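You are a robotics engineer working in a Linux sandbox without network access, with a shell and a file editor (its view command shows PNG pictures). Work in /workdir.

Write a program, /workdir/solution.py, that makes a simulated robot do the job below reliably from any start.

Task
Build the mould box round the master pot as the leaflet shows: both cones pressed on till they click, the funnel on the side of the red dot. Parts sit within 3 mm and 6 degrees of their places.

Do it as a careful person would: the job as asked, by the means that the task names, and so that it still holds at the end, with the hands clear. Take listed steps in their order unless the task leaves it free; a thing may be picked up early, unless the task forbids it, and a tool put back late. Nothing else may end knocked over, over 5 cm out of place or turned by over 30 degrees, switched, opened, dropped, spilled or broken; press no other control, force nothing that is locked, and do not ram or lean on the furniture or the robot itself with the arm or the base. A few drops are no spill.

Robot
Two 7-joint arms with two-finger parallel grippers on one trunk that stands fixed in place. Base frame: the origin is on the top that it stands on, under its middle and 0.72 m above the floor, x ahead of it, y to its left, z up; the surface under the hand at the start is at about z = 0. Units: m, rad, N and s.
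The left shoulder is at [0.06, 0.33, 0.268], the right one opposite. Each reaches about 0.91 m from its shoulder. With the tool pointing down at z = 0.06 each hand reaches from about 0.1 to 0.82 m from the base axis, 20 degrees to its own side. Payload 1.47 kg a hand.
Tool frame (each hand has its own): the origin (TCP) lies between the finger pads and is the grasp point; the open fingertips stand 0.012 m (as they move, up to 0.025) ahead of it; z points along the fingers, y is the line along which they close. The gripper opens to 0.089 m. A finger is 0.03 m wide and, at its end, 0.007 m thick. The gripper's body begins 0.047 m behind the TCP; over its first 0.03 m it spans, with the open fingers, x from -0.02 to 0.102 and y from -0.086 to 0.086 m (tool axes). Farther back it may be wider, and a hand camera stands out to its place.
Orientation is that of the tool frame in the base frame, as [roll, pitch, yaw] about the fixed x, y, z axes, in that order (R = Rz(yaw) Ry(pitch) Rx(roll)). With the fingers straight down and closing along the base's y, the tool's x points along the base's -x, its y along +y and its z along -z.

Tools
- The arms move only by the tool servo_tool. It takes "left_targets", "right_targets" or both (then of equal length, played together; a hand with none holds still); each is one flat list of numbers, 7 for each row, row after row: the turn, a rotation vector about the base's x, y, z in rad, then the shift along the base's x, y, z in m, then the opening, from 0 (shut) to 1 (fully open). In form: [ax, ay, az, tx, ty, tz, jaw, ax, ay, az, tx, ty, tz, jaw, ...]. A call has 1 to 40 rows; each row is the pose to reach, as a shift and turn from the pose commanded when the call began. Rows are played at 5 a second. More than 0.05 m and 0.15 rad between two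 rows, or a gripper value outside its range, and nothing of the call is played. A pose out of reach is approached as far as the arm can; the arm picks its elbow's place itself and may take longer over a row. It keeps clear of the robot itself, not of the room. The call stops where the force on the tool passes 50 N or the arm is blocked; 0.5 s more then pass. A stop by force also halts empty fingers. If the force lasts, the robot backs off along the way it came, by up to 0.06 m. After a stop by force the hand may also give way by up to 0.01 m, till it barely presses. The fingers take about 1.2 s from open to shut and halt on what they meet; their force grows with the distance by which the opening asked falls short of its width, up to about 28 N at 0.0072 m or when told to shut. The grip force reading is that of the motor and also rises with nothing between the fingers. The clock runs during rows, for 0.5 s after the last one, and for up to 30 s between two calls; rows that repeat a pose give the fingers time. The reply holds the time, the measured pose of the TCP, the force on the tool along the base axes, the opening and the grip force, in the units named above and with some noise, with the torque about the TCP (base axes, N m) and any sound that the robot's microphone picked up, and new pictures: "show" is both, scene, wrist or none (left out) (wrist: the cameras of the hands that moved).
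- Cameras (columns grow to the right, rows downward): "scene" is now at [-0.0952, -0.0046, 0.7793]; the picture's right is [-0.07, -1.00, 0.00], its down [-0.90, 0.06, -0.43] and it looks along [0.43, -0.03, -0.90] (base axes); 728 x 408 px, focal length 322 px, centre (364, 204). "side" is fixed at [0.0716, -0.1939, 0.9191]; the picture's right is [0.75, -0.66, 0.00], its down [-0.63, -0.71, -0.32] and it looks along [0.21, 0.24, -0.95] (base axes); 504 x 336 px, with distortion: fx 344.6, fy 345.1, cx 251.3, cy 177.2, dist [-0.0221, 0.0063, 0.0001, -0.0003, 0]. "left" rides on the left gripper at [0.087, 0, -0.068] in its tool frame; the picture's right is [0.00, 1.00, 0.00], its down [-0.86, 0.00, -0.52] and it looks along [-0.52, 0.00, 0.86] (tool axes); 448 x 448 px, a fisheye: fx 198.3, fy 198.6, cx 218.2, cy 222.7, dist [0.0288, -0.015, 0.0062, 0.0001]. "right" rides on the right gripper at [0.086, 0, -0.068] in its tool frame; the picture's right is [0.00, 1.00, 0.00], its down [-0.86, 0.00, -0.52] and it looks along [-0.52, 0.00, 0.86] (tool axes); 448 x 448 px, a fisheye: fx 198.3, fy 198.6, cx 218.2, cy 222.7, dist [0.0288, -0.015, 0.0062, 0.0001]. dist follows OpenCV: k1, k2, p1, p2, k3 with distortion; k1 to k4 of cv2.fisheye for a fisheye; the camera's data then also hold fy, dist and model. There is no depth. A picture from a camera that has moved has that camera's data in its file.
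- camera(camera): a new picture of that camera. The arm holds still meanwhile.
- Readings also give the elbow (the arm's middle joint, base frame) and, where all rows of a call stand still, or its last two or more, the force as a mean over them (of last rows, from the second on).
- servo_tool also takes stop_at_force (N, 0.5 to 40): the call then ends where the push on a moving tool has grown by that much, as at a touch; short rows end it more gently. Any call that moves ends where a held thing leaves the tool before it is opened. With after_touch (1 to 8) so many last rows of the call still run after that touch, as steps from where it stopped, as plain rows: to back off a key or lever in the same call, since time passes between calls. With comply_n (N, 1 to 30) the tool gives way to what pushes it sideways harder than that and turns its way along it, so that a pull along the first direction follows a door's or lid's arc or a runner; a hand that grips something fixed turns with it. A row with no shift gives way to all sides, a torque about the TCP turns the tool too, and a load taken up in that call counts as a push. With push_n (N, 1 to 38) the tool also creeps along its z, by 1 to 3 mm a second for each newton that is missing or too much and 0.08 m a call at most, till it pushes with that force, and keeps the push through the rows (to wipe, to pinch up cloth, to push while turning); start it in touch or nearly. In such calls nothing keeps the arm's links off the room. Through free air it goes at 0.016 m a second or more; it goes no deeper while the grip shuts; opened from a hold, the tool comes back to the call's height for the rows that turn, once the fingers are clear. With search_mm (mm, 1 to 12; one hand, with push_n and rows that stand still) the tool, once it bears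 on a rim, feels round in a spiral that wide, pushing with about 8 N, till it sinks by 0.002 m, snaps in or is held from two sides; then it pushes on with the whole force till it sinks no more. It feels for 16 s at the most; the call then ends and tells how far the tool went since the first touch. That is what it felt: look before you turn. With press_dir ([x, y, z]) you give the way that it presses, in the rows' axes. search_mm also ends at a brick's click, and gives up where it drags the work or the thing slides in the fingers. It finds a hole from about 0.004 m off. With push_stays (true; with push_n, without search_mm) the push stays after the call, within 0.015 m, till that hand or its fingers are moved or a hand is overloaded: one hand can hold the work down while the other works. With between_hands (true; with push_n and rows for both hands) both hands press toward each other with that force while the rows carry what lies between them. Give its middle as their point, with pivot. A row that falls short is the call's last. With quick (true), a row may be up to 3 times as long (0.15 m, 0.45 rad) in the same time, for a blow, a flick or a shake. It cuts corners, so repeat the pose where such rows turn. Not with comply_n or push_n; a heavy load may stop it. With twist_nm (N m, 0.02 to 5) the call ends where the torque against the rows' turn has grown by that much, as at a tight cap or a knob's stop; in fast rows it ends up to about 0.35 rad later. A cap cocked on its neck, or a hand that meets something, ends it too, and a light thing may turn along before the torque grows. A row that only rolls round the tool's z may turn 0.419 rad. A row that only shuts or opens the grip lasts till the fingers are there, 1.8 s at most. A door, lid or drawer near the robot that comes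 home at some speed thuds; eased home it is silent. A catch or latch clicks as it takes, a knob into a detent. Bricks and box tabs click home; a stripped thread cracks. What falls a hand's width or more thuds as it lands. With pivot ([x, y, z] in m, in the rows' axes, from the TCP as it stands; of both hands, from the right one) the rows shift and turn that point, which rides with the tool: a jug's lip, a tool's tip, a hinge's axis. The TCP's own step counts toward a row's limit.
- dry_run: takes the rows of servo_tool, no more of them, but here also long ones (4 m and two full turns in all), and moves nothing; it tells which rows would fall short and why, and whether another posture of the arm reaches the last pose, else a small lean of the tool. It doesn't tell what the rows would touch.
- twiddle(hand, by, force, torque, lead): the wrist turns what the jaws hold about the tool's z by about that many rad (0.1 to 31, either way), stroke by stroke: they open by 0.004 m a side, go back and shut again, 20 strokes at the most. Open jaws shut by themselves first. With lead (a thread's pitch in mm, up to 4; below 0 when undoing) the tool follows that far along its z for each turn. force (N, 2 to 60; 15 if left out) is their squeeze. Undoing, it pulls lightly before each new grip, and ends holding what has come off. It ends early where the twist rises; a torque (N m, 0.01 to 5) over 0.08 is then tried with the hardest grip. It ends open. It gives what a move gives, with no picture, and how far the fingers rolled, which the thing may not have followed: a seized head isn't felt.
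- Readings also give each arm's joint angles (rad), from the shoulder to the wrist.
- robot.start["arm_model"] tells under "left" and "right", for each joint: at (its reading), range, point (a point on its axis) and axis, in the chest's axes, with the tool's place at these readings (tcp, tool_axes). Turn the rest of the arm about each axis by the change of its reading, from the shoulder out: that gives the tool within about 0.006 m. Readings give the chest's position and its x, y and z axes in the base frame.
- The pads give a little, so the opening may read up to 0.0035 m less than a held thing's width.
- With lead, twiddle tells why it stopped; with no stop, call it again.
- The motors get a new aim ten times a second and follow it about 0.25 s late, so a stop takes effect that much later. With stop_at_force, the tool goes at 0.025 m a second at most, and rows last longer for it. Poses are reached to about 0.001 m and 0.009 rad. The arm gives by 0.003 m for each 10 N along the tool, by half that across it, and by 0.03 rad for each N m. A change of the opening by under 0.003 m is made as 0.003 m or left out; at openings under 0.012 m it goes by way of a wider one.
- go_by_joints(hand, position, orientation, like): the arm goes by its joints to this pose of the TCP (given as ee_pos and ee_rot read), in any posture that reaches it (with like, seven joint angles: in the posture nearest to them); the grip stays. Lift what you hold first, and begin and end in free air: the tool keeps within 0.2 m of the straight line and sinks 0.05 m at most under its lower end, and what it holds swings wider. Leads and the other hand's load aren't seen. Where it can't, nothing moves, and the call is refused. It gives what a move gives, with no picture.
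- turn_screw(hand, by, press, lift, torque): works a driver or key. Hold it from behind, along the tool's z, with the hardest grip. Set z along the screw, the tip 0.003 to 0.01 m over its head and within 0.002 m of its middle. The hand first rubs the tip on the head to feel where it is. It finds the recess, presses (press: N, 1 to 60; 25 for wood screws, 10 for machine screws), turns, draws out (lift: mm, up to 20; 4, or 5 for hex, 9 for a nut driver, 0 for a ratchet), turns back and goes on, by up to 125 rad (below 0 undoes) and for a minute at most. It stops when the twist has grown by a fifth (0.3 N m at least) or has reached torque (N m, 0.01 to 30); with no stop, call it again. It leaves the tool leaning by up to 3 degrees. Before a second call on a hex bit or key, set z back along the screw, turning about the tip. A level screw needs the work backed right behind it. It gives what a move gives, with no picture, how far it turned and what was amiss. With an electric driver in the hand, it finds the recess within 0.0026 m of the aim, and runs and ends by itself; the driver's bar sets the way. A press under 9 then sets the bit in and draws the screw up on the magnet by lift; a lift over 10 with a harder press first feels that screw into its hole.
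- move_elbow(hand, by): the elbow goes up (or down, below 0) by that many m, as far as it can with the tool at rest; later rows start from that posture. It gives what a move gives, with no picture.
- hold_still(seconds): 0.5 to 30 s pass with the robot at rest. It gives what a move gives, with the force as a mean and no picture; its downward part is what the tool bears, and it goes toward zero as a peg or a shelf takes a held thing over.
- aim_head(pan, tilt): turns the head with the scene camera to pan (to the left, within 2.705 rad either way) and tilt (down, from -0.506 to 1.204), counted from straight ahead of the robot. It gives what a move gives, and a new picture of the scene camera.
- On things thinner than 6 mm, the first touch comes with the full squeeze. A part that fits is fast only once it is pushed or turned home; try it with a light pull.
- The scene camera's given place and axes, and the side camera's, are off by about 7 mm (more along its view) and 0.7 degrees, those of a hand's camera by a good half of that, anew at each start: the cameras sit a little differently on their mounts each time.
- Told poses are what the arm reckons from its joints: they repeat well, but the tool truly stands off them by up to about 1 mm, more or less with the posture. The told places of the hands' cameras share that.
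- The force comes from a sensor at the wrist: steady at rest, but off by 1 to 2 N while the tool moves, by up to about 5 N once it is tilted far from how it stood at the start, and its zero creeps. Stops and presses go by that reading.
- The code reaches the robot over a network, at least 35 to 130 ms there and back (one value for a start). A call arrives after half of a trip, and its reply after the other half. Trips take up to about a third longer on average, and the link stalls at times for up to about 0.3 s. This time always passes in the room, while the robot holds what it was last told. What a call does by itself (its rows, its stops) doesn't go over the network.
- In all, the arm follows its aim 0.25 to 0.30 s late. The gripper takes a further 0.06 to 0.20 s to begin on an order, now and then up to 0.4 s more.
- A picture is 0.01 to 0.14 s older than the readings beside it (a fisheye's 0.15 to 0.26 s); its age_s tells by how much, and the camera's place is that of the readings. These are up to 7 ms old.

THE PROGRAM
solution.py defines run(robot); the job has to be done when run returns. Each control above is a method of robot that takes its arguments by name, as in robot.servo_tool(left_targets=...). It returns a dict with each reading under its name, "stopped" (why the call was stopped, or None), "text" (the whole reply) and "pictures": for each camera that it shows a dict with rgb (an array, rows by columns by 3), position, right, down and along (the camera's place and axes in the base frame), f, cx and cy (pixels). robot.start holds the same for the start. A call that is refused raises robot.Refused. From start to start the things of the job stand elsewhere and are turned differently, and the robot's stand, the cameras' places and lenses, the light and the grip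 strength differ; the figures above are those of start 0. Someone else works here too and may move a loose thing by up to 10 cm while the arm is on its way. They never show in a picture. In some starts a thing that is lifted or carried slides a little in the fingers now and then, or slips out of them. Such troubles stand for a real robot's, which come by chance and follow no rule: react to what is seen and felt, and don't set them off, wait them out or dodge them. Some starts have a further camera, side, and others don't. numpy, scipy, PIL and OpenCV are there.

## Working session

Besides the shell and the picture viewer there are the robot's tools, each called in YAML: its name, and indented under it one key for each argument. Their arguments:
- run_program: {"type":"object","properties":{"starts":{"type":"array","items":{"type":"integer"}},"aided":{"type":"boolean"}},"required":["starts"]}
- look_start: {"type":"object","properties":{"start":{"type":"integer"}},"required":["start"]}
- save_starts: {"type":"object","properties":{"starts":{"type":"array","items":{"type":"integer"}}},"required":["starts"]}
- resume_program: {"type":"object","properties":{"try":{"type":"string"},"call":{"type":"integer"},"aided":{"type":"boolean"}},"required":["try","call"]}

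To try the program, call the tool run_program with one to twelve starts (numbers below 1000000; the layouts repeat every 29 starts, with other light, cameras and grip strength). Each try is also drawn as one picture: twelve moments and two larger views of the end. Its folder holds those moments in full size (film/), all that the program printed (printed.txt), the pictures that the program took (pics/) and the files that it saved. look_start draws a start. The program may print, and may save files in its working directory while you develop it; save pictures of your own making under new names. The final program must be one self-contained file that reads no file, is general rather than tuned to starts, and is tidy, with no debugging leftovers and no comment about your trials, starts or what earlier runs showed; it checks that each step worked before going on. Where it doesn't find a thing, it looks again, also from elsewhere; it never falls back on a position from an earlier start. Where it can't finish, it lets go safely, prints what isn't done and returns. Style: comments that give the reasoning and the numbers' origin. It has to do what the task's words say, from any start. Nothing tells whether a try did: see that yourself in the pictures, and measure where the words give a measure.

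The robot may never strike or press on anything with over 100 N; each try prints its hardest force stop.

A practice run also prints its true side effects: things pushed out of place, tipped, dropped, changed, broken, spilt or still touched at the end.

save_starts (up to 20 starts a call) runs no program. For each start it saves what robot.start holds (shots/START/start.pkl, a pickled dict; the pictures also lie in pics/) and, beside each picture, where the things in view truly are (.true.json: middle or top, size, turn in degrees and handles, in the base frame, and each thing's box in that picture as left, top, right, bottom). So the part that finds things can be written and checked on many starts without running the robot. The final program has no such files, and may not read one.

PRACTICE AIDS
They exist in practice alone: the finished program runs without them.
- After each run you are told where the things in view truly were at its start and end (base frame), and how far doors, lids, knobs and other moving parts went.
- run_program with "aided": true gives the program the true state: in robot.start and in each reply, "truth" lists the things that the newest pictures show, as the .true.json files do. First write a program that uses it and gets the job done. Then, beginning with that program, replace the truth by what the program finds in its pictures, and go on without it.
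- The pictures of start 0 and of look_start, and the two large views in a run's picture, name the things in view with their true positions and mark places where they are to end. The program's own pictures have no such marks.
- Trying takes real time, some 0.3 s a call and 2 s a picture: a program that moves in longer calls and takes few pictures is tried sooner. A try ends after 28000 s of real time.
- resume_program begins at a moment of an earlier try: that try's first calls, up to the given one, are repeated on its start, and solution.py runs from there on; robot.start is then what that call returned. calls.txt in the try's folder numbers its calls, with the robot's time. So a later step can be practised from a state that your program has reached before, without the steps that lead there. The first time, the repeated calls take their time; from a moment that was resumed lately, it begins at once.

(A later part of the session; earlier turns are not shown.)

```bash
cd /workdir && sed -n 1,330p src/d_hands.py
```

```text
# --------------------------------------------------------------------------- ways to take a part

# Where the pads pinch a part: the point (x, z) between them, the part's axis along which they
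# close, and the width there (mm).  First those with which it can be built in, then those that
# only serve to move it aside or to hand it over.
PINCHES = {CONE: ([(0, 10, "y", 15)], []),
           POT: ([(0, 24, "y", 51)], []),
           PIN: ([(0, 50, "y", 20)], [(0, 18, "y", 6.6), (0, 30, "z", 60)]),
           FUNNEL: ([(0, 36, "y", 40)], []),
           BRIDGE: ([(x, 16, "y", 34) for x in (0, 15, -15, 30, -30)],
                    [(x, z, "y", 34) for x in (45, -45, 58, -58) for z in (16, 22)]
                    + [(x, 16, "z", 16) for x in (20, -20)]),
           LONG_WALL: ([(x, 70, "y", 6) for x in (0, 15, -15, 28, -28, 40, -40, 54, -54)],
                       [(0, 14, "y", 6), (58, 20, "y", 6), (-58, 20, "y", 6)]
                       + [(x, 42, "z", 84) for x in (20, -20, 44, -44)]),
           SHORT_WALL: ([(x, 64, "y", 6) for x in (0, 12, -12, 26, -26)],
                        [(0, 14, "y", 6), (49, 63, "y", 6), (-49, 63, "y", 6)]
                        + [(x, 42, "z", 84) for x in (28, -28, 44, -44)])}
# That point's place on the pads (along their x and back from the tip, mm) and the tilts of the
# tool (degrees, the best first), for a part that stands, or lies and is to be stood up.
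STANDING = {CONE: (0, 4, [0, 15]), LONG_WALL: (0, 12, [0, 20, -15, 40, -30, 60]), SHORT_WALL: (0, 10, [0, 20, -15, 40])}
LYING = {CONE: (-10, 6, [-5, 0, 5]), PIN: (-7, 8, [-13, -7, 0, 7]), FUNNEL: (0, 9, [-10, 0, -20, 10]),
         POT: (0, 12, [-20, -10, -28])}
HEADINGS = np.arange(0, 360, 15) * DEG
SPARE = 16 * MM         # the open fingers leave this much more than a part's width
HOVER = 0.06            # from here a hand looks at the part before it goes down to it

Grasp = namedtuple("Grasp", "cost tool width opening")


def lies(pose):
    return abs(pose[2, 2]) < 0.7


def opening_to_leave(shape, width):
    """Beside the bridge, the long walls leave the fingers only half the usual room."""
    return min(width + (SPARE / 2 if shape is BRIDGE else SPARE), FULL_OPENING)


def closing_lines(shape, pose, axis, anyhow):
    """The directions along which the fingers may close; a steep one would put a finger underneath."""
    if shape is CONE and anyhow:        # it is about as long as it is thick
        return map(level, HEADINGS)
    if shape.spun and axis == "y":
        lines = [pose[:3, :3] @ level(angle) for angle in HEADINGS]
    else:
        lines = [sign * pose[:3, "xyz".index(axis)] for sign in (1, -1)]
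    return [line for line in lines if abs(line[2]) < (0.85 if not shape.spun else 0.3 if anyhow else 0.2)]


def grasps(shape, pose, floor, anyhow=False):
    """Ways to take a part as it rests; `anyhow` adds those with which it can't be built in."""
    best_pad, from_tip, tilts = (LYING if lies(pose) else STANDING).get(shape, (0, 9, [0, 20, -15, 40, -25, 55]))
    pinches, pads = PINCHES[shape][0], [best_pad]
    if anyhow:
        pinches, best_pad, tilts = pinches + PINCHES[shape][1], 0, [0, 25, -15, 45, -25, 60]
        pads = [0, 4, -4, 8, -8, 12, -12] if shape is CONE else [0, 6, -6, 11, -11]
    for x, z, axis, width in pinches:
        point, width = carry(pose, np.array([x, 0, z]) * MM), width * MM
        for across in closing_lines(shape, pose, axis, anyhow):
            if shape is CONE and anyhow:
                width = np.ptp(carry(pose, shape.ridges[:, 0]) @ across)
            down = unit(across * across[2] - UP)
            square = from_axes(np.cross(across, down), across, down, point)
            for (rank, tilt), pad in itertools.product(enumerate(tilts), pads):
                tool = square @ frame(turn=(0, tilt * DEG, 0)) @ frame((-pad * MM, 0, from_tip * MM - tip_ahead(width)))
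                cost = 0.5 * rank + abs(x) / 25 + abs(pad - best_pad) / 20 + 4 * abs(across[2])
                for spare, extra in ((SPARE, 0), (SPARE / 2, 1.5)):
                    opening = min(width + spare, FULL_OPENING)
                    tips = min(lowest_points(tool, gripper_boxes(gap)[:4]).min() for gap in (width, opening))
                    lift = max(0, floor + 1.5 * MM - tips) / -down[2]
                    if lift < (from_tip - 3 * shape.spun) * MM:     # the pads must pass a round part's middle
                        yield Grasp(cost + extra, backed(tool, lift), width, opening)


def takeovers(shape, giver, width):
    """The grasps, in a part's frame, that keep clear of a gripper that holds it."""
    for grasp in sorted(grasps(shape, np.eye(4), -1), key=lambda grasp: grasp.cost):
        if grasp.opening > grasp.width + 0.9 * SPARE and all(
                gap_between((raised(grasp.tool, back), grasp.opening), (giver, width + 6 * MM)) > 3.5 * MM
                for back in (0, 0.015, 0.03, 0.05)):
            yield grasp


def all_round(pose):
    """A round part's pose at each heading."""
    return [turned(pose, UP * heading, pose[:3, 3]) for heading in HEADINGS]


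# --------------------------------------------------------------------------- getting about

PASSING_ROOM = 0.012    # on the move the arm lags, and strays from its line by some millimetres
MEETING = np.array([0.33, 0, 0.24])     # where the hands meet: clear of trunk, box and leaflet


def stepped_out(tool):
    """A shoulder overhangs its pedestal: from below it, a hand has to come out level before it can rise."""
    return shifted(tool, 0.05 * unit((MEETING - tool[:3, 3]) * (1, 1, 0)))


class Mover:
    """Both arms, and how they get about among the things of the bench."""

    def __init__(self, robot):
        self.link = Link(robot)
        self.arms = [Arm(self.link, name) for name in ("left", "right")]
        self.bench = Bench()

    def other(self, arm):
        return self.arms[arm is self.arms[0]]

    def is_clear(self, arm, tool, opening, load, things):
        """Whether an arm may pass through a pose."""
        bodies = [(tool, gripper_boxes(opening))] + ([(tool @ load.held, load.shape.box)] if load else [])
        return (all(self.bench.gaps(*body, things).min() >= PASSING_ROOM for body in bodies)
                and self.forearm_has_room(tool, arm.posture(tool, sunk=True)))

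    def forearm_has_room(self, tool, posture):
        """Behind a leaning tool, the forearm comes down among the things of the table."""
        if not leans(tool):
            return True
        *_, bend, roll = posture
        forearm = tool @ spot(z=-WRIST_BEHIND, yaw=roll) @ frame((-WRIST_LINK, 0, 0), (0, bend, 0))
        things = [thing for thing in self.bench.things() if thing[0] is not COLUMN]
        return self.bench.gaps(forearm, FOREARM_BOXES, things).min() >= PASSING_ROOM

    def approach(self, arm, path, tool):
        """Follow a path to above a pose; tells whether the forearm lets the arm go on down to it."""
        arm.follow(path)
        # With the wrist bent backward, a higher elbow would only bring the wrist lower.
        if not self.forearm_has_room(tool, arm.wrist_joints) and arm.wrist_joints[1] > 0:
            trace("ELBOW", arm.reading("elbow"), arm.reading("joint angles"))  #DBG
            self.link.call("move_elbow", hand=arm.name, by=UPPER_ARM)
            trace("   now", arm.reading("elbow"), arm.reading("joint angles"))  #DBG
        if not self.forearm_has_room(tool, arm.wrist_joints): trace("ELBOW no room", arm.reading("joint angles"))  #DBG
        return self.forearm_has_room(tool, arm.wrist_joints)

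    def leg(self, arm, start, end, opening, load, things):
        """A clear way between two poses, as low as may be: up, round the shoulder, down; or None.

        At a height of 0.36 m even a hanging wall clears the leaflet, the tallest thing here.
        """
        lowest = max(start[2, 3], end[2, 3])
        for height in np.arange(lowest, max(lowest, 0.36) + 0.01, 0.025):
            first, last = (raised(pose, height - pose[2, 3]) for pose in (start, end))
            arc = arm.swing(first, last)
            if all(self.is_clear(arm, pose, opening, load, things) for pose in arc):
                # The corners are repeated, as the arm lags and would cut them.
                return [*line(start, first), first, *arc, last, *line(last, end)]
        return None

    def routes(self, arm, start, end, opening, load, things):
        """Clear ways to a pose, the easiest first.

        A wrist that leans while it swings can pass through its straight posture and flip, so
        it may stay upright on the way.  Cramped places are best reached low, from out in front.
        """
        low, high = sorted((start, end), key=lambda pose: pose[2, 3])
        choices = [[]]
        for height in [high[2, 3] + 0.02, 0.2] if load and high[2, 3] < 0.16 else [0.2]:
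            front = np.array([0.32, 0.1 * arm.side, height])
            choices += [[shifted(low, front - low[:3, 3])], [tool_pose(front, -0.7 * arm.side)]]
        if arm.strain(low) > 1:
            choices.append([stepped_out(low)])
        steep = [upright(pose) for pose in (start, end) if leans(pose)]
        if steep:
            choices += [steep, steep[:1], steep[1:]][:2 * len(steep) - 1]

        def cost(corners):
            arc = [pose for pair in zip(corners, corners[1:]) for pose in arm.swing(*pair)]
            height = max(corner[2, 3] for corner in corners) if load else 0     # a load may fall
            return max(map(arm.strain, arc[::2])) + 0.03 * len(arc) + 15 * height

        for corners in sorted(([start, *vias, end] for vias in choices), key=cost):
            legs = [self.leg(arm, *pair, opening, load, things) for pair in zip(corners, corners[1:])]
            if all(legs) and all(self.is_clear(arm, via, opening, load, things) for via in corners[1:-1]):
                if load and load.width: trace(f"   route vias {len(corners) - 2} rows {sum(map(len, legs))} top {max(pose[2, 3] for pose in sum(legs, [])):.3f}")  #DBG
                yield sum(legs, [])

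    def way_to(self, arm, end, opening, things, *then):
        """A clear path to a pose from which the arm could also follow some further paths, or None."""
        return next((path for path in self.routes(arm, arm.pose, end, opening, arm.load, things)
                     if arm.reaches(path, *then)), None)

    def park(self, arm):
        if arm.is_near(arm.park):
            return
        if not arm.is_near(arm.ready):
            path = self.way_to(arm, arm.ready, arm.opening, self.bench.things())
            if path:
                arm.follow(path)
            else:
                self.feel_way_out(arm)
        trace("park", arm.name, arm.reading("joint angles"))  #DBG
        arm.go_plainly(arm.park)

    def feel_way_out(self, arm):
        """With no clear path known, rise by touch to where the arm may go by its joints."""
        for _ in range(3):
            trace("WAYOUT", show(arm.pose))  #DBG
            arm.feel(raised(arm.pose, max(0, 0.33 - arm.pose[2, 3])), 10, 5 * MM)
            if arm.pose[2, 3] > 0.2:
                return
            arm.feel(stepped_out(arm.pose), 4, 5 * MM)
        raise Trouble(f"the {arm.name} arm has no clear way out")

    def call_up(self, arm):
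        """Have an arm ready for work, in a plain posture."""
        if not arm.load and arm.is_wound_up():
            trace("unwind", arm.name, arm.reading("joint angles"))  #DBG
            self.park(arm)
        if arm.is_near(arm.park):
            arm.go_plainly(arm.ready)

    def make_way(self, arm):
        """One arm works at a time."""
        self.park(self.other(arm))
        self.call_up(arm)

    def effort(self, arm, tool):
        """The cost of a pose to an arm: its strain, and a little for the way there."""
        here, there = arm.polar(arm.pose), arm.polar(tool)
        return arm.strain(tool) + 0.2 * abs(here[3] - there[3]) + 1.5 * apart(arm.pose, tool)[0]

    def go_to_best(self, arms, tools, hover, opening, costs=0):
        """Go to above the best of some tool poses; returns the arm and that pose's index."""
        things = self.bench.things()
        costs = np.add(costs, [self.bench.crowding(tool, opening, things) for tool in tools])
        options = [(self.effort(arm, tool) + costs[k], k, arm) for arm in arms for k, tool in enumerate(tools)]
        for cost, k, arm in sorted(options, key=lambda option: option[0])[:24]:
            if cost < np.inf and self.forearm_has_room(tools[k], arm.posture(tools[k])):
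                self.make_way(arm)
                above = raised(tools[k], hover)
                path = self.way_to(arm, above, opening, things, line(above, tools[k]))
                if path:
                    arm.jaw = arm.jaw if arm.load else opening / FULL_OPENING
                    if self.approach(arm, path, tools[k]):
                        return arm, k
        raise Trouble("no clear pose is in reach")

    def go_to_see(self, arms, point, height, ahead, headings):
        """Bring a camera to a height over a point and so far ahead of it; returns the arm.

        Where that is cramped, it may be higher, farther back, or tilted to look straight down.
        """
        tools, costs = [], []
        for heading, more, back, tilt in itertools.product(headings, (0, 0.04, 0.08), (0, 0.05), (0, 30)):
            tool = tool_pose(point + UP * (height + more) + level(heading) * (ahead - back), heading, tilt * DEG)
            tools.append(tool @ frame(-HAND_CAMERA[:3, 3]))
            costs.append(more * 50 + back * 40 + tilt / 20)
        return self.go_to_best(arms, tools, 0, FULL_OPENING, costs)[0]

    def go_over(self, point, height):
        return self.go_to_see(self.arms, point, height, 0.02, HEADINGS[::2])

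    def look(self, arm):
        view = arm.look()
        self.bench.survey(view)
        trace_view(self, view)  #DBG
        return view

    def look_round(self, arms, point, height):
        """Pictures of a point from three sides, or as many as can be reached."""
        views, bearing = [], azimuth(point - arms[0].shoulder)
        for roll, rise in ((1.7, 0), (0, 0.05), (-1.7, 0)):
            with contextlib.suppress(Trouble):
                headings = bearing + roll + np.array([0, 0.3, -0.3])
                views.append(self.go_to_see(arms, point, height + rise, 0.066, headings).look())
        return views


# --------------------------------------------------------------------------- finding parts

class Finder(Mover):
    """Finds a part and makes sure how it lies."""

    def __init__(self, robot):
        super().__init__(robot)
        self.mirages = []       # places where a close look showed no such part

    def searches(self, shape):
        """Look farther each time: with the scene camera, then with the hands all over the table."""
        yield
        self.bench.tumbled.add(shape)
        for arm in self.arms:
            self.park(arm)
        self.bench.survey(View(self.link.picture("scene")))
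        yield
        middle = self.bench.plate[:3, 3]
        for point in [middle, *(np.array([x, middle[1] + y, 0]) for x, side in ((0.17, 1), (0.42, -1))
                                for y in np.array([-0.33, -0.11, 0.11, 0.33]) * side)]:
            with contextlib.suppress(Trouble):
                self.look(self.go_over(point, 0.23))
            yield
        self.mirages = []

    def locate(self, shape):
        """The part of a kind to take next: one that has fallen, else a well known one near the plate."""
        bench = self.bench

        def rank(thing):
            later = thing.grade == SURE if shape in bench.tumbled else thing.grade == GLIMPSED
            return later, norm(thing.centre - bench.plate[:3, 3])

        def is_mirage(thing):
            return thing.grade < SURE and any(norm(thing.centre - place) < 0.02 for place in self.mirages)

        for _ in self.searches(shape):
            things = [thing for thing in bench.of(shape) if not is_mirage(thing)]
            if things:
                return min(things, key=rank)
        raise Trouble("it was not found")

    def examine(self, thing, seats):
        """Make sure of a thing by a look from above, and if that leaves doubt, from all sides.

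        The camera comes as near as the fingers, 80 mm ahead of it, and the thing's size allow.
        """
        bench, shape = self.bench, thing.shape
        height = 0.19 if shape in WALLS else 0.13
        on_box = norm((thing.centre - bench.plate[:3, 3])[:2]) < PLATE.radius + 0.01
        if shape in bench.tumbled and on_box:
            height += max(0, *(seat[2, 3] + part.high[2] - thing.centre[2] for part, seat in bench.on_plate()))
        for more in (0, 0.03):
            if thing.grade == SURE:
                return thing
            arm = self.go_over(thing.centre, height + more)
            view, centre = self.look(arm), thing.centre
```

```bash
cd /workdir && sed -n 330,610p src/d_hands.py
```

```text
            view, centre = self.look(arm), thing.centre
            # The look has renewed the map; a fallen part is not to be mixed up with its twin.
            near = [other for other in bench.of(shape) if other.grade < SURE
                    or shape not in bench.tumbled and norm(other.centre - view.eye) < 0.22]
            if not near:
                raise Trouble("it is no longer where it was")
            thing = min(near, key=lambda other: norm(other.centre - centre))
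            if shape in bench.tumbled and unit(view.eye - thing.centre)[2] > 0.9:
                break
        if thing.grade < SURE:
            sides = self.look_round([arm, self.other(arm)], thing.centre, height + 0.02)
            self.make_out(thing, [view, *sides], seats)
            trace_view(self, view)  #DBG
        return thing

    def make_out(self, thing, views, seats):
        """Find how a thing lies, be it in any way at all, from several pictures."""
        bench, shape, seen = self.bench, thing.shape, {}
        for view in views:
            line_of_sight = unit(thing.centre - view.eye)
            near = [blob for blob in bench.blobs(view, shape)
                    if norm(np.cross(blob - view.eye, line_of_sight)).min() < 0.6 * shape.radius + 0.015]
            if near:
                seen[view] = np.vstack(near)
        likely = [*seats, *bench.free_slots(shape), *([thing.pose] if thing.grade == FITTED else [])]
        likely = [pose for pose in likely if norm(carry(pose, colour_centre(shape)) - thing.centre) < 0.08]
        if len(seen) > 1:
            fit = identify_tumbled(list(seen), list(seen.values()), shape, likely, bench.round_about(shape))
            trace_fit("tumbled", fit)  #DBG
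            thing.pose, thing.grade = (fit.pose, SURE) if fit.merit > POOR_FIT else (thing.pose, GLIMPSED)
        elif thing.grade == FITTED:     # in a cramped place, the view from above has to do
            thing.grade = SURE
        if thing.grade < SURE:
            self.mirages.append(thing.centre)
            bench.loose.remove(thing)
            raise Trouble("it could not be made out")
        bench.loose = [other for other in bench.loose if other.shape is not shape or other.grade > GLIMPSED
                       or norm(other.centre - thing.centre) > shape.radius]
        bench.tumbled.discard(shape)


# --------------------------------------------------------------------------- taking and carrying

class Hands(Finder):
    """Takes parts, carries them, and puts them down."""

    def __init__(self, robot):
        super().__init__(robot)
        self.failed = []        # the tool poses of grasps that came to nothing
        self.handled = None     # the shape that the fingers have been at in this attempt

    def room_for(self, grasp, thing):
        """The crowding of a grasp, with the fingers open and shut.  One that has failed twice is given up."""
        bench = self.bench
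        failures = sum((apart(grasp.tool, tool) < (0.006, 0.2)).all() for tool in self.failed)
        cost = bench.crowding(grasp.tool, grasp.opening, bench.things()) if failures < 2 else np.inf
        if cost < np.inf and bench.crowding(grasp.tool, grasp.width, bench.things(without=thing)) == np.inf:
            return np.inf
        return cost + 2 * failures

    def options(self, thing, goals, anyhow):
        """(cost, arm, grasp, the tool's pose at a goal), the best first.  Without goals, a hand-over follows."""
        bench, others = self.bench, self.bench.things(without=thing)
        # A long part may lie across the gap between plate and rack.
        floors = {bench.floor_under(point) for point in (thing.centre, *carry(thing.pose, thing.shape.box[0]))}
        picks = [(grasp.cost + room + self.effort(arm, grasp.tool), arm, grasp)
                 for floor in floors for grasp in grasps(thing.shape, thing.pose, floor, anyhow)
                 for room in [self.room_for(grasp, thing)] if room < np.inf for arm in self.arms]
        picks.sort(key=lambda pick: pick[0])
        trace(f"   {len(picks)} picks")  #DBG
        if not goals:
            return ((cost, arm, grasp, None) for cost, arm, grasp in picks[:200]
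                    if any(takeovers(thing.shape, inverse(thing.pose) @ grasp.tool, grasp.width)))
        options, rooms = [], {}
        for (cost, arm, grasp), goal in itertools.product(picks[:80], goals):
            place = goal @ inverse(thing.pose) @ grasp.tool
            key = arm, np.round(place, 3).tobytes()
            if key not in rooms:        # from below, the camera would not see the seat
                opening = opening_to_leave(thing.shape, grasp.width)
                rooms[key] = np.inf if place[2, 0] < -0.5 else bench.crowding(place, opening, others)
                rooms[key] += arm.strain(place) if rooms[key] < np.inf else 0
            if rooms[key] < np.inf:
                options.append((cost + rooms[key] + 0.1 * apart(grasp.tool, place)[1], arm, grasp, place))
        return sorted(options, key=lambda option: option[0])

    def plan(self, thing, goals, anyhow):
        """The best way to take a thing: the arm, the grasp, and the path to above it; or None.

        The robot is asked about the whole errand, as the way to one pose decides the posture
        in which the arm goes on to the next.
        """
        things, others = self.bench.things(), self.bench.things(without=thing)
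        refused = []
        for _, arm, grasp, place in self.options(thing, goals, anyhow):
            ends = [tool for tool in (grasp.tool, place) if tool is not None]
            # Near a pose that was refused, only an easier one is worth asking about.
            if (any(other is arm and (apart(pose, tool) < (0.015, 0.25)).all() and arm.strain(tool) > strain - 0.2
                    for other, pose, strain in refused for tool in ends)
                    or not all(self.forearm_has_room(tool, arm.posture(tool)) for tool in ends)):
                continue
            self.make_way(arm)
            above = backed(grasp.tool, HOVER)
            dip = line(above, grasp.tool), line(grasp.tool, raised(above, 0.04))
            free = all(self.bench.crowding(backed(grasp.tool, back), grasp.opening, things) < np.inf
                       for back in (0.01, 0.025, HOVER))
            path = free and self.way_to(arm, above, grasp.opening, things, *dip)
            if path and (place is None or any(
                    arm.reaches(path, *dip, onward, line(onward[-1], place))
                    for onward in self.routes(arm, dip[1][-1], raised(place, HOVER), grasp.width,
                                              Load(thing.shape, inverse(grasp.tool) @ thing.pose, 0), others))):
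                trace(f"plan {arm.name} pick {show(grasp.tool)} open {grasp.opening * 1000:.0f} place {show(place)} refused {len(refused)}")  #DBG
                return arm, grasp, path
            pose = place if path else grasp.tool
            refused.append((arm, pose, arm.strain(pose)))
            if len(refused) > 60:
                break
        trace(f"no plan: refused {len(refused)}")  #DBG
        return None

    def take(self, thing, goals, anyhow=False):
        """Pick a thing up in a way that suits one of the goal poses; returns the arm, or None if there is none."""
        plan = self.plan(thing, goals, anyhow)
        if not plan:
            return None
        arm, grasp, path = plan
        arm.jaw = grasp.opening / FULL_OPENING
        self.failed.append(grasp.tool)      # till it has worked
        if not self.approach(arm, path, grasp.tool):
            raise Trouble("the forearm has no room")
        tool = self.failed[-1] = self.refine(arm, thing) @ grasp.tool
        thing.grade, self.handled = GLIMPSED, thing.shape       # a grasp that fails may move it
        arm.move(backed(tool, HOVER))
        self.close_on(arm, thing, grasp._replace(tool=tool), backed(tool, 3 * MM))
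        self.failed.pop()
        arm.move(backed(arm.pose, 0.04), 0.015)
        return arm

    def refine(self, arm, thing):
        """Measure a thing from just above its grasp; returns the correction of its pose."""
        view, shape, before = arm.look(), thing.shape, thing.pose
        if shape in WALLS:      # in the rack it may lean a little
            freedom = dict(shift=(0.003, 0.003, 0.001 if lies(before) else 0.0003), turn=(0.02, 0.003, 0.02),
                           axes=before[:3, :3])
        else:
            freedom = dict(shift=(0.003, 0.003, 0), turn=(0, 0, 0.01))
        fit = fit_free([view], shape, before, reaches=[7, 4, 3, 2 if shape in WALLS else 3],
                       others=self.bench.round_about(shape, without=thing), **freedom)
        trace_fit("found", fit)  #DBG
        if fit.merit < FAIR_FIT or fit.count < 12:
            thing.grade = GLIMPSED
        thing.pose = fit.pose
        self.bench.survey(view)
        if thing.grade < SURE or thing not in self.bench.loose or apart(fit.pose, before)[1] > 1:
            raise Trouble("it is not as it was")
        return fit.pose @ inverse(before)

    def close_on(self, arm, thing, grasp, near):
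        """Feel the way to a grasp, by way of a pose near it, and shut the fingers on the thing.

        The force reading is off by up to 2 N on the move, so 3 N is the lightest sure touch.
        """
        if not arm.feel(near, 4, 5 * MM):
            arm.settle(near)
            arm.feel(grasp.tool, 3)
        if apart(arm.pose, grasp.tool)[0] > 3 * MM:     # any shorter, and the pads only nip a small part
            raise Trouble("the fingers touched something on the way to it")
        arm.grip(0)
        trace(f"gripped {arm.opening * 1000:.1f} of {grasp.width * 1000:.0f}; off {np.round((arm.pose - grasp.tool)[:3, 3] * 1000, 1)} F {arm.reading('force')}")  #DBG
        # The pads give by up to 3.5 mm, and a cone that is taken askew turns straight.
        least = (15 * MM if thing.shape is CONE else grasp.width) - 4.5 * MM
        if not least < arm.opening < grasp.width + 2.5 * MM:
            arm.grip(grasp.opening)
            raise Trouble("the fingers did not close on it")
        held = inverse(arm.pose) @ thing.pose
        held[1, 3] -= carry(inverse(arm.pose), grasp.tool[:3, 3])[1]      # the fingers centre what they take
        arm.load = Load(thing.shape, held, arm.opening)
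        self.bench.loose = [other for other in self.bench.loose if other is not thing]

    def bring(self, arm, goals, hover):
        """Carry the load to above the best of its goal poses, which is returned."""
        tools = [goal @ inverse(arm.load.held) for goal in goals]
        return goals[self.go_to_best([arm], tools, hover, opening_to_leave(arm.load.shape, arm.opening))[1]]

    def let_go(self, arm, pose):
        """Leave the load at a pose and rise from it; returns it as a loose thing."""
        thing, arm.load = Loose(arm.load.shape, pose), None
        self.bench.loose.append(thing)
        arm.grip(opening_to_leave(thing.shape, arm.opening))
        arm.move(backed(arm.pose, 0.025), 0.01)
        arm.move(raised(arm.pose, HOVER - 0.025))
        return thing

    def put_down(self, arm, goals):
        """Set the load down gently at one of some poses."""
        goal = self.bring(arm, goals, 0.02)
        arm.feel(raised(goal @ inverse(arm.load.held), -2 * MM), 2, 2 * MM)
        trace("put down", np.round((arm.pose @ arm.load.held - goal)[:3, 3] * 1000, 1))  #DBG
        self.let_go(arm, goal)
        self.look(arm)

    def free_spot(self, shape, pose, without=None):
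        """A part's pose, at each heading, where the table has the most room and both arms reach well."""
        bench, centre = self.bench, carry(pose, colour_centre(shape))
        points = np.vstack([carry(place, other.skin[::3]) for other, place in bench.things(without)])
        spots = grid_on((0, bench.plate[1, 3], 0), level(0), level(np.pi / 2), ((0.16, 0.5), (-0.38, 0.1)), 0.02)
        spots = spots[norm(spots - centre) > 0.03]
        room = np.minimum(cKDTree(points[:, :2]).query(spots[:, :2])[0], shape.radius + 0.06)
        target = spots[(room - 0.1 * norm(spots - (0.33, 0, 0))).argmax()]
        pose = shifted(pose, target - (*centre[:2], carry(pose, shape.ridges[:, 0])[:, 2].min()))
        return [turned(pose, UP * heading, target) for heading in HEADINGS]

    def move_aside(self, thing):
        """Put a thing that can't be taken properly where, and turned so, that it can."""
        poses = self.free_spot(thing.shape, thing.pose, thing)
        others = self.bench.things(without=thing)
        costs = [min((grasp.cost + self.bench.crowding(grasp.tool, grasp.opening, others)
                      + min(arm.strain(grasp.tool) for arm in self.arms)
                      for grasp in grasps(thing.shape, pose, 0) if grasp.tool[:3, 0] @ pose[:3, 2] > -0.7),
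                     default=0) for pose in poses]
        goals = [pose for pose, cost in zip(poses, costs) if cost <= min(costs) + 1]
        arm = self.take(thing, goals, anyhow=True)
        if arm:
            self.put_down(arm, goals)
        return bool(arm)

    def meetings(self, giver, goals):
        """(the giver's pose, the part's pose, the taker's grasp in the part's frame), the best first."""
        taker, (shape, held, width), things = self.other(giver), giver.load, self.bench.things()
        takes = []
        for grasp in itertools.islice(takeovers(shape, inverse(held), width), 12):
            opening = opening_to_leave(shape, grasp.width)
            takes.append((grasp.cost + min(taker.strain(goal @ grasp.tool)
                                           + self.bench.crowding(goal @ grasp.tool, opening, things)
                                           for goal in goals), grasp))
        options = []
        for heading, tilt, roll in itertools.product(HEADINGS, (0, 45, 90), (0, 45, -45, 90, -90)):
            giving = tool_pose(MEETING, heading, tilt * DEG) @ frame(turn=(roll * DEG, 0, 0))
            strain = giver.strain(giving)
            if (strain > 2 or giving[1, 2] * giver.side > 0.1
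                    or not self.is_clear(giver, giving, width, giver.load, things)):
                continue
            for cost, grasp in takes:       # each hand comes from its own side, and not from below
                taking = giving @ held @ grasp.tool
                if taking[1, 2] * taker.side < 0.1 and taking[2, 2] < 0.2:
                    cost += strain + taker.strain(taking) + giving[2, 2] + taking[2, 2]
                    options.append((cost, giving, giving @ held, grasp))
        return [option[1:] for option in sorted(options, key=lambda option: option[0]) if option[0] < np.inf]

    def hand_over(self, giver, goals):
        """Pass the load to the other hand, which takes it the right way up; returns that arm."""
        taker, shape, things = self.other(giver), giver.load.shape, self.bench.things()
        for giving, pose, grasp in self.meetings(giver, goals)[:24]:
            path = self.way_to(giver, giving, giver.opening, things)
            if not path:
                continue
            giver.follow(path)
            self.call_up(taker)
            before = pose @ raised(grasp.tool, 0.08)
            path = self.way_to(taker, before, grasp.opening, [*things, (shape, pose)], line(before, pose @ grasp.tool))
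            if path:
                break
        else:
            raise Trouble("the hands can't meet")
        trace("meeting", show(giving), show(pose @ grasp.tool))  #DBG
        taker.jaw = grasp.opening / FULL_OPENING
        taker.follow(path)
        fit = fit_free([giver.look(), taker.look()], shape, pose, 0.003, 0.05, [10, 6, 4, 3])
        trace_fit("handed", fit)  #DBG
        pose = fit.pose if fit.merit > FAIR_FIT and apart(fit.pose, pose)[1] < 1 else pose
        taker.move(pose @ raised(grasp.tool, 0.05))
        self.close_on(taker, Loose(shape, pose), grasp._replace(tool=pose @ grasp.tool),
                      pose @ raised(grasp.tool, 3 * MM))
        giver.load = None
        giver.grip(giver.opening + SPARE)
        giver.move(giver.pose @ spot(z=-0.05), 0.01)
        giver.move(giver.pose @ spot(z=-0.05))
        return taker
```

run_program:
  starts: [139,140,141,142,144,145,146,147,148,149,151,152]
  aided: true

```text
start 139: the program ran to its end; ended at 659 s after 551 calls; force stops 0; side effects: none; picture: runs/052_start139/film.png
truly, at the start (base frame, m): master pot middle [0.011, 0.108, 0.024], turned -166.0 degrees; long wall middle [0.157, 0.315, 0.046], turned -90.0 degrees; short wall middle [0.267, 0.315, 0.046], turned -90.0 degrees; long wall middle [0.212, 0.315, 0.046], turned -90.0 degrees; short wall middle [0.322, 0.315, 0.046], turned -90.0 degrees; pouring bridge middle [0.403, -0.134, 0.012], turned 50.0 degrees; weight pin middle [0.234, -0.046, 0.01], turned -55.0 degrees; small funnel middle [0.343, -0.243, 0.021], turned 148.0 degrees; register cone middle [0.332, -0.03, 0.007], turned 59.0 degrees; register cone middle [0.083, 0.224, 0.007], turned -74.0 degrees; mould box leaflet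 middle [0.477, 0.177, 0.128], turned -91.0 degrees
truly, at the end (base frame, m): master pot middle [0.237, 0.101, 0.04], turned -166.0 degrees; long wall middle [0.193, 0.1, 0.046], turned -90.0 degrees; short wall middle [0.237, 0.047, 0.046], turned -180.0 degrees; long wall middle [0.281, 0.1, 0.046], turned -90.0 degrees; short wall middle [0.237, 0.153, 0.046], turned 0.0 degrees; pouring bridge middle [0.238, 0.1, 0.084], turned -90.0 degrees; weight pin middle [0.238, 0.1, 0.094], turned -31.0 degrees; small funnel middle [0.238, 0.064, 0.104], turned 161.0 degrees; register cone middle [0.264, 0.064, 0.026], turned -58.0 degrees; register cone middle [0.21, 0.136, 0.026], turned -59.0 degrees; spiral plate middle [0.196, -0.798, 0.013], turned -100.0 degrees
The mould box is built.
finished, real 706s

start 140: the program ran to its end; ended at 618 s after 455 calls; force stops 0; side effects: none; picture: runs/052_start140/film.png
truly, at the start (base frame, m): master pot middle [0.208, -0.237, 0.024], turned 85.0 degrees; long wall middle [0.257, 0.215, 0.046], turned -90.0 degrees; short wall middle [0.367, 0.215, 0.046], turned -90.0 degrees; long wall middle [0.312, 0.215, 0.046], turned -90.0 degrees; short wall middle [0.422, 0.215, 0.046], turned -90.0 degrees; pouring bridge middle [0.298, -0.324, 0.012], turned 169.0 degrees; weight pin middle [0.178, 0.103, 0.01], turned -145.0 degrees; small funnel middle [0.432, -0.1, 0.014], turned -161.0 degrees; register cone middle [0.348, -0.219, 0.007], turned 165.0 degrees; register cone middle [0.215, 0.017, 0.007], turned 54.0 degrees; mould box leaflet middle [0.608, -0.007, 0.128], turned -89.0 degrees; sliding pin middle [0.327, -0.515, 0.016], turned -83.0 degrees; votive mould middle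 [0.417, -0.54, 0.025], turned 90.0 degrees; sliding pin middle [0.267, -0.515, 0.016], turned -91.0 degrees
truly, at the end (base frame, m): master pot middle [0.337, 0.0, 0.04], turned 115.0 degrees; long wall middle [0.293, 0.0, 0.046], turned -90.0 degrees; short wall middle [0.337, -0.053, 0.046], turned -180.0 degrees; long wall middle [0.381, 0.0, 0.046], turned -90.0 degrees; short wall middle [0.337, 0.053, 0.046], turned 0.0 degrees; pouring bridge middle [0.337, -0.001, 0.084], turned -90.0 degrees; weight pin middle [0.337, -0.001, 0.094], turned -159.0 degrees; small funnel middle [0.337, -0.036, 0.104], turned -45.0 degrees; register cone middle [0.364, -0.036, 0.026], turned 171.0 degrees; register cone middle [0.31, 0.036, 0.026], turned 29.0 degrees
The mould box is built.
finished, real 611s

start 141: the program ran to its end; ended at 633 s after 485 calls; force stops 0; side effects: none; picture: runs/052_start141/film.png
truly, at the start (base frame, m): master pot middle [0.468, 0.1, 0.024], turned 139.0 degrees; long wall middle [0.257, 0.265, 0.046], turned -90.0 degrees; short wall middle [0.367, 0.265, 0.046], turned -90.0 degrees; long wall middle [0.312, 0.265, 0.046], turned -90.0 degrees; short wall middle [0.422, 0.265, 0.046], turned -90.0 degrees; pouring bridge middle [0.434, -0.129, 0.012], turned 73.0 degrees; weight pin middle [0.265, -0.288, 0.01], turned -60.0 degrees; small funnel middle [0.333, -0.187, 0.021], turned 75.0 degrees; register cone middle [0.15, -0.169, 0.007], turned 97.0 degrees; register cone middle [0.463, 0.003, 0.007], turned 168.0 degrees; mould box leaflet middle [0.625, 0.068, 0.128], turned -91.0 degrees; votive mould middle [0.417, -0.49, 0.025], turned 90.0 degrees; sliding pin middle [0.327,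 -0.465, 0.016], turned -83.0 degrees; sliding pin middle [0.267, -0.465, 0.016], turned -91.0 degrees
truly, at the end (base frame, m): master pot middle [0.337, 0.05, 0.04], turned 125.0 degrees; long wall middle [0.293, 0.05, 0.046], turned -90.0 degrees; short wall middle [0.337, -0.003, 0.046], turned -180.0 degrees; long wall middle [0.381, 0.051, 0.046], turned -90.0 degrees; short wall middle [0.337, 0.103, 0.046], turned 0.0 degrees; pouring bridge middle [0.338, 0.05, 0.084], turned -90.0 degrees; weight pin middle [0.338, 0.05, 0.094], turned -126.0 degrees; small funnel middle [0.337, 0.014, 0.104], turned 94.0 degrees; register cone middle [0.31, 0.086, 0.026], turned 140.0 degrees; register cone middle [0.364, 0.014, 0.026], turned -39.0 degrees
The mould box is built.
finished, real 659s

start 142: the program ran to its end; ended at 724 s after 538 calls; force stops 0; side effects: none; picture: runs/052_start142/film.png
truly, at the start (base frame, m): master pot middle [0.198, 0.036, 0.024], turned 37.0 degrees; long wall middle [0.257, 0.215, 0.046], turned -90.0 degrees; short wall middle [0.367, 0.215, 0.046], turned -90.0 degrees; long wall middle [0.312, 0.215, 0.046], turned -90.0 degrees; short wall middle [0.422, 0.215, 0.046], turned -90.0 degrees; pouring bridge middle [0.542, -0.297, 0.012], turned -139.0 degrees; weight pin middle [0.252, -0.251, 0.01], turned -77.0 degrees; small funnel middle [0.42, -0.108, 0.021], turned -61.0 degrees; register cone middle [0.138, -0.033, 0.007], turned 45.0 degrees; register cone middle [0.516, -0.212, 0.007], turned -16.0 degrees; mould box leaflet middle [0.614, 0.033, 0.128], turned -94.0 degrees
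truly, at the end (base frame, m): master pot middle [0.336, 0.001, 0.04], turned 13.0 degrees; long wall middle [0.293, 0.0, 0.046], turned -90.0 degrees; short wall middle [0.337, -0.053, 0.046], turned -180.0 degrees; long wall middle [0.381, 0.001, 0.046], turned -90.0 degrees; short wall middle [0.337, 0.053, 0.046], turned -180.0 degrees; pouring bridge middle [0.337, 0.0, 0.084], turned -90.0 degrees; weight pin middle [0.338, -0.001, 0.094], turned -169.0 degrees; small funnel middle [0.337, -0.036, 0.104], turned -101.0 degrees; register cone middle [0.364, -0.036, 0.026], turned -80.0 degrees; register cone middle [0.31, 0.036, 0.026], turned -47.0 degrees
The mould box is built.
finished, real 764s

start 144: the program ran to its end; ended at 608 s after 455 calls; force stops 0; side effects: none; picture: runs/052_start144/film.png
truly, at the start (base frame, m): master pot middle [0.313, -0.077, 0.024], turned 167.0 degrees; long wall middle [0.257, 0.315, 0.046], turned -90.0 degrees; short wall middle [0.367, 0.315, 0.046], turned -90.0 degrees; long wall middle [0.312, 0.315, 0.046], turned -90.0 degrees; short wall middle [0.422, 0.315, 0.046], turned -90.0 degrees; pouring bridge middle [0.438, -0.179, 0.012], turned -156.0 degrees; weight pin middle [0.229, -0.031, 0.01], turned 69.0 degrees; small funnel middle [0.415, -0.053, 0.021], turned -103.0 degrees; register cone middle [0.082, 0.041, 0.007], turned -51.0 degrees; register cone middle [0.19, 0.09, 0.007], turned -122.0 degrees; mould box leaflet middle [0.615, 0.155, 0.128], turned -92.0 degrees
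truly, at the end (base frame, m): master pot middle [0.337, 0.1, 0.04], turned -172.0 degrees; long wall middle [0.293, 0.1, 0.046], turned -90.0 degrees; short wall middle [0.337, 0.047, 0.046], turned 0.0 degrees; long wall middle [0.381, 0.1, 0.046], turned -90.0 degrees; short wall middle [0.337, 0.153, 0.046], turned 180.0 degrees; pouring bridge middle [0.336, 0.1, 0.084], turned -90.0 degrees; weight pin middle [0.336, 0.1, 0.094], turned 143.0 degrees; small funnel middle [0.336, 0.064, 0.104], turned -84.0 degrees; register cone middle [0.31, 0.136, 0.026], turned 156.0 degrees; register cone middle [0.364, 0.064, 0.026], turned 137.0 degrees
The mould box is built.
finished, real 652s

start 145: the program ran to its end; ended at 627 s after 481 calls; force stops 0; side effects: none; picture: runs/052_start145/film.png
truly, at the start (base frame, m): master pot middle [0.454, -0.089, 0.024], turned 87.0 degrees; long wall middle [0.257, 0.215, 0.046], turned -90.0 degrees; short wall middle [0.367, 0.215, 0.046], turned -90.0 degrees; long wall middle [0.312, 0.215, 0.046], turned -90.0 degrees; short wall middle [0.422, 0.215, 0.046], turned -90.0 degrees; pouring bridge middle [0.138, -0.078, 0.012], turned 133.0 degrees; weight pin middle [0.281, -0.202, 0.01], turned 63.0 degrees; small funnel middle [0.253, -0.311, 0.021], turned -108.0 degrees; register cone middle [0.308, -0.133, 0.007], turned 166.0 degrees; register cone middle [0.39, -0.146, 0.007], turned 33.0 degrees; mould box leaflet middle [0.635, -0.001, 0.128], turned -91.0 degrees; sliding pin middle [0.327, -0.515, 0.016], turned -83.0 degrees; votive mould middle [0.417, -0.54, 0.025], turned 90.0 degrees; sliding pin middle [0.267, -0.515, 0.016], turned -91.0 degrees
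truly, at the end (base frame, m): master pot middle [0.338, 0.0, 0.04], turned 110.0 degrees; long wall middle [0.293, 0.0, 0.046], turned -90.0 degrees; short wall middle [0.337, -0.053, 0.046], turned -180.0 degrees; long wall middle [0.381, 0.001, 0.046], turned -90.0 degrees; short wall middle [0.337, 0.053, 0.046], turned -180.0 degrees; pouring bridge middle [0.338, 0.001, 0.084], turned -90.0 degrees; weight pin middle [0.338, 0.001, 0.094], turned -134.0 degrees; small funnel middle [0.337, -0.034, 0.104], turned -63.0 degrees; register cone middle [0.364, -0.036, 0.026], turned -24.0 degrees; register cone middle [0.31, 0.036, 0.026], turned 155.0 degrees
The mould box is built.
finished, real 656s

start 146: the program ran to its end; ended at 655 s after 493 calls; force stops 0; side effects: none; picture: runs/052_start146/film.png
truly, at the start (base frame, m): master pot middle [0.324, 0.026, 0.024], turned 37.0 degrees; long wall middle [0.257, 0.415, 0.046], turned -90.0 degrees; short wall middle [0.367, 0.415, 0.046], turned -90.0 degrees; long wall middle [0.312, 0.415, 0.046], turned -90.0 degrees; short wall middle [0.422, 0.415, 0.046], turned -90.0 degrees; pouring bridge middle [0.177, -0.106, 0.012], turned -22.0 degrees; weight pin middle [0.163, 0.212, 0.01], turned -3.0 degrees; small funnel middle [0.081, 0.088, 0.021], turned 92.0 degrees; register cone middle [0.214, 0.202, 0.007], turned -71.0 degrees; register cone middle [0.212, 0.115, 0.007], turned 92.0 degrees; mould box leaflet middle [0.581, 0.218, 0.128], turned -95.0 degrees; votive mould middle [0.417, -0.34, 0.025], turned 90.0 degrees; sliding pin middle [0.327, -0.315, 0.016], turned -83.0 degrees
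truly, at the end (base frame, m): master pot middle [0.337, 0.2, 0.04], turned 52.0 degrees; long wall middle [0.293, 0.2, 0.046], turned 90.0 degrees; short wall middle [0.337, 0.147, 0.046], turned 0.0 degrees; long wall middle [0.381, 0.2, 0.046], turned -90.0 degrees; short wall middle [0.337, 0.253, 0.046], turned -180.0 degrees; pouring bridge middle [0.338, 0.2, 0.084], turned -90.0 degrees; weight pin middle [0.338, 0.2, 0.094], turned -7.0 degrees; small funnel middle [0.338, 0.164, 0.104], turned 122.0 degrees; register cone middle [0.364, 0.164, 0.026], turned -61.0 degrees; register cone middle [0.31, 0.236, 0.026], turned -41.0 degrees
The mould box is built.
finished, real 711s

start 147: the program ran to its end; ended at 1265 s after 745 calls; force stops 0; side effects: none; picture: runs/052_start147/film.png
truly, at the start (base frame, m): master pot middle [0.425, -0.204, 0.024], turned -12.0 degrees; long wall middle [0.207, 0.265, 0.046], turned -90.0 degrees; short wall middle [0.317, 0.265, 0.046], turned -90.0 degrees; long wall middle [0.262, 0.265, 0.046], turned -90.0 degrees; short wall middle [0.372, 0.265, 0.046], turned -90.0 degrees; pouring bridge middle [0.142, -0.195, 0.012], turned -127.0 degrees; weight pin middle [0.396, -0.11, 0.01], turned 91.0 degrees; small funnel middle [0.183, 0.017, 0.021], turned -52.0 degrees; register cone middle [0.217, -0.074, 0.007], turned -37.0 degrees; register cone middle [0.147, 0.123, 0.007], turned -149.0 degrees; mould box leaflet middle [0.574, 0.092, 0.128], turned -87.0 degrees
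truly, at the end (base frame, m): master pot middle [0.286, 0.051, 0.04], turned 27.0 degrees; long wall middle [0.243, 0.05, 0.046], turned -90.0 degrees; short wall middle [0.287, 0.103, 0.046], turned 0.0 degrees; long wall middle [0.331, 0.051, 0.046], turned -90.0 degrees; short wall middle [0.287, -0.002, 0.046], turned -180.0 degrees; pouring bridge middle [0.287, 0.051, 0.084], turned -90.0 degrees; weight pin middle [0.314, -0.017, 0.046], turned 128.0 degrees; small funnel middle [0.183, 0.017, 0.021], turned -52.0 degrees; register cone middle [0.314, 0.014, 0.026], turned -61.0 degrees; register cone middle [0.26, 0.086, 0.026], turned -49.0 degrees; spiral plate middle [0.246, -0.848, 0.013], turned -100.0 degrees
Stopped at the weight pin: no way to take it was found.
Not in place: the weight pin, the funnel.
finished, real 1415s

start 148: the program ran to its end; ended at 722 s after 525 calls; force stops 0; side effects: none; picture: runs/052_start148/film.png
truly, at the start (base frame, m): master pot middle [0.153, 0.091, 0.024], turned -132.0 degrees; long wall middle [0.257, 0.315, 0.046], turned -90.0 degrees; short wall middle [0.367, 0.315, 0.046], turned -90.0 degrees; long wall middle [0.312, 0.315, 0.046], turned -90.0 degrees; short wall middle [0.422, 0.315, 0.046], turned -90.0 degrees; pouring bridge middle [0.443, -0.106, 0.012], turned 123.0 degrees; weight pin middle [0.186, -0.061, 0.01], turned -152.0 degrees; small funnel middle [0.112, -0.014, 0.021], turned 117.0 degrees; register cone middle [0.093, 0.171, 0.007], turned -88.0 degrees; register cone middle [0.362, -0.037, 0.007], turned -152.0 degrees; mould box leaflet middle [0.612, 0.038, 0.128], turned -92.0 degrees
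truly, at the end (base frame, m): master pot middle [0.336, 0.101, 0.04], turned -148.0 degrees; long wall middle [0.293, 0.1, 0.046], turned -90.0 degrees; short wall middle [0.337, 0.047, 0.046], turned 0.0 degrees; long wall middle [0.381, 0.1, 0.046], turned -90.0 degrees; short wall middle [0.337, 0.153, 0.046], turned 180.0 degrees; pouring bridge middle [0.338, 0.1, 0.084], turned -90.0 degrees; weight pin middle [0.338, 0.1, 0.094], turned -158.0 degrees; small funnel middle [0.338, 0.064, 0.104], turned 30.0 degrees; register cone middle [0.31, 0.136, 0.026], turned -58.0 degrees; register cone middle [0.364, 0.064, 0.026], turned 161.0 degrees
The mould box is built.
finished, real 772s

start 149: the program ran to its end; ended at 833 s after 600 calls; force stops 0; side effects: none; picture: runs/052_start149/film.png
truly, at the start (base frame, m): master pot middle [0.45, -0.01, 0.024], turned 166.0 degrees; long wall middle [0.257, 0.265, 0.046], turned -90.0 degrees; short wall middle [0.367, 0.265, 0.046], turned -90.0 degrees; long wall middle [0.312, 0.265, 0.046], turned -90.0 degrees; short wall middle [0.422, 0.265, 0.046], turned -90.0 degrees; pouring bridge middle [0.357, -0.143, 0.012], turned 16.0 degrees; weight pin middle [0.115, -0.237, 0.01], turned -119.0 degrees; small funnel middle [0.087, -0.061, 0.021], turned 163.0 degrees; register cone middle [0.453, -0.134, 0.007], turned -30.0 degrees; register cone middle [0.493, -0.194, 0.007], turned 11.0 degrees; mould box leaflet middle [0.604, 0.153, 0.128], turned -91.0 degrees
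truly, at the end (base frame, m): master pot middle [0.338, 0.05, 0.04], turned 172.0 degrees; long wall middle [0.293, 0.05, 0.046], turned -90.0 degrees; short wall middle [0.337, -0.003, 0.046], turned -180.0 degrees; long wall middle [0.381, 0.05, 0.046], turned -90.0 degrees; short wall middle [0.337, 0.103, 0.046], turned 0.0 degrees; pouring bridge middle [0.337, 0.05, 0.084], turned -90.0 degrees; weight pin middle [0.337, 0.05, 0.094], turned -63.0 degrees; small funnel middle [0.337, 0.015, 0.104], turned 120.0 degrees; register cone middle [0.364, 0.014, 0.026], turned 140.0 degrees; register cone middle [0.31, 0.086, 0.026], turned 123.0 degrees
The mould box is built.
finished, real 872s

start 151: the program ran to its end; ended at 603 s after 475 calls; force stops 0; side effects: none; picture: runs/052_start151/film.png
truly, at the start (base frame, m): master pot middle [0.182, -0.094, 0.024], turned -113.0 degrees; long wall middle [0.257, 0.315, 0.046], turned -90.0 degrees; short wall middle [0.367, 0.315, 0.046], turned -90.0 degrees; long wall middle [0.312, 0.315, 0.046], turned -90.0 degrees; short wall middle [0.422, 0.315, 0.046], turned -90.0 degrees; pouring bridge middle [0.36, -0.247, 0.012], turned -178.0 degrees; weight pin middle [0.218, 0.124, 0.01], turned 120.0 degrees; small funnel middle [0.485, 0.146, 0.021], turned -63.0 degrees; register cone middle [0.427, 0.096, 0.007], turned -25.0 degrees; register cone middle [0.456, 0.003, 0.007], turned 93.0 degrees; mould box leaflet middle [0.63, 0.182, 0.128], turned -88.0 degrees
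truly, at the end (base frame, m): master pot middle [0.336, 0.101, 0.04], turned -117.0 degrees; long wall middle [0.293, 0.1, 0.046], turned -90.0 degrees; short wall middle [0.337, 0.047, 0.046], turned 0.0 degrees; long wall middle [0.381, 0.1, 0.046], turned -90.0 degrees; short wall middle [0.337, 0.153, 0.046], turned 180.0 degrees; pouring bridge middle [0.337, 0.101, 0.084], turned -90.0 degrees; weight pin middle [0.336, 0.101, 0.094], turned 126.0 degrees; small funnel middle [0.337, 0.065, 0.104], turned -47.0 degrees; register cone middle [0.31, 0.136, 0.026], turned -21.0 degrees; register cone middle [0.364, 0.064, 0.026], turned -64.0 degrees
The mould box is built.
finished, real 617s

start 152: the program ran to its end; ended at 667 s after 490 calls; force stops 0; side effects: none; picture: runs/052_start152/film.png
truly, at the start (base frame, m): master pot middle [0.16, 0.106, 0.024], turned 171.0 degrees; long wall middle [0.207, 0.315, 0.046], turned -90.0 degrees; short wall middle [0.317, 0.315, 0.046], turned -90.0 degrees; long wall middle [0.262, 0.315, 0.046], turned -90.0 degrees; short wall middle [0.372, 0.315, 0.046], turned -90.0 degrees; pouring bridge middle [0.355, -0.123, 0.012], turned 147.0 degrees; weight pin middle [0.439, 0.21, 0.01], turned 18.0 degrees; small funnel middle [0.35, -0.019, 0.014], turned 161.0 degrees; register cone middle [0.405, 0.104, 0.007], turned -85.0 degrees; register cone middle [0.411, 0.053, 0.007], turned -161.0 degrees; mould box leaflet middle [0.581, 0.091, 0.128], turned -89.0 degrees
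truly, at the end (base frame, m): master pot middle [0.286, 0.1, 0.04], turned 155.0 degrees; long wall middle [0.243, 0.1, 0.046], turned -90.0 degrees; short wall middle [0.287, 0.047, 0.046], turned 180.0 degrees; long wall middle [0.331, 0.1, 0.046], turned -90.0 degrees; short wall middle [0.287, 0.153, 0.046], turned 0.0 degrees; pouring bridge middle [0.288, 0.101, 0.084], turned -90.0 degrees; weight pin middle [0.288, 0.1, 0.094], turned 75.0 degrees; small funnel middle [0.287, 0.064, 0.104], turned -30.0 degrees; register cone middle [0.314, 0.064, 0.026], turned -37.0 degrees; register cone middle [0.26, 0.136, 0.026], turned -31.0 degrees; spiral plate middle [0.246, -0.798, 0.013], turned -100.0 degrees
The mould box is built.
finished, real 691s
```

```bash
cd /workdir && grep -nE "=====|TROUBLE|CAUGHT|EARLY|WAYOUT|reply:|ELBOW|FOREARM|SLID|plan|picks" runs/052_start147/log.txt | cut -c1-220 | tail -70
```

```text
240:[522 670s]    0 picks
241:[522 670s] no plan: refused 0
242:[522 670s]    0 picks
243:[522 670s] no plan: refused 0
244:[522 670s]    0 picks
245:[522 670s] no plan: refused 0
246:[522 670s] TROUBLE no way to take it was found
254:[546 732s]    0 picks
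255:[546 732s] no plan: refused 0
256:[546 732s]    0 picks
257:[546 732s] no plan: refused 0
258:[546 732s]    0 picks
259:[546 732s] no plan: refused 0
260:[546 732s] TROUBLE no way to take it was found
268:[570 793s]    0 picks
269:[570 793s] no plan: refused 0
270:[570 793s]    0 picks
271:[570 793s] no plan: refused 0
272:[570 793s]    0 picks
273:[570 793s] no plan: refused 0
274:[570 793s] TROUBLE no way to take it was found
282:[594 854s]    0 picks
283:[594 854s] no plan: refused 0
284:[594 854s]    0 picks
285:[594 854s] no plan: refused 0
286:[594 854s]    0 picks
287:[594 854s] no plan: refused 0
288:[594 854s] TROUBLE no way to take it was found
296:[618 916s]    0 picks
297:[618 916s] no plan: refused 0
298:[618 916s]    0 picks
299:[618 916s] no plan: refused 0
300:[618 916s]    0 picks
301:[618 916s] no plan: refused 0
302:[618 916s] TROUBLE no way to take it was found
310:[642 976s]    0 picks
311:[642 976s] no plan: refused 0
312:[642 976s]    0 picks
313:[642 976s] no plan: refused 0
314:[642 976s]    0 picks
315:[642 976s] no plan: refused 0
316:[642 976s] TROUBLE no way to take it was found
324:[666 1038s]    0 picks
325:[666 1038s] no plan: refused 0
326:[666 1038s]    0 picks
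327:[666 1038s] no plan: refused 0
328:[666 1038s]    0 picks
329:[666 1038s] no plan: refused 0
330:[666 1038s] TROUBLE no way to take it was found
338:[690 1099s]    0 picks
339:[690 1099s] no plan: refused 0
340:[690 1099s]    0 picks
341:[690 1099s] no plan: refused 0
342:[690 1099s]    0 picks
343:[690 1099s] no plan: refused 0
344:[690 1099s] TROUBLE no way to take it was found
352:[714 1160s]    0 picks
353:[714 1160s] no plan: refused 0
354:[714 1160s]    0 picks
355:[714 1160s] no plan: refused 0
356:[714 1160s]    0 picks
357:[714 1160s] no plan: refused 0
358:[714 1160s] TROUBLE no way to take it was found
366:[738 1220s]    0 picks
367:[738 1220s] no plan: refused 0
368:[738 1220s]    0 picks
369:[738 1220s] no plan: refused 0
370:[738 1220s]    0 picks
371:[738 1220s] no plan: refused 0
372:[738 1220s] TROUBLE no way to take it was found
```

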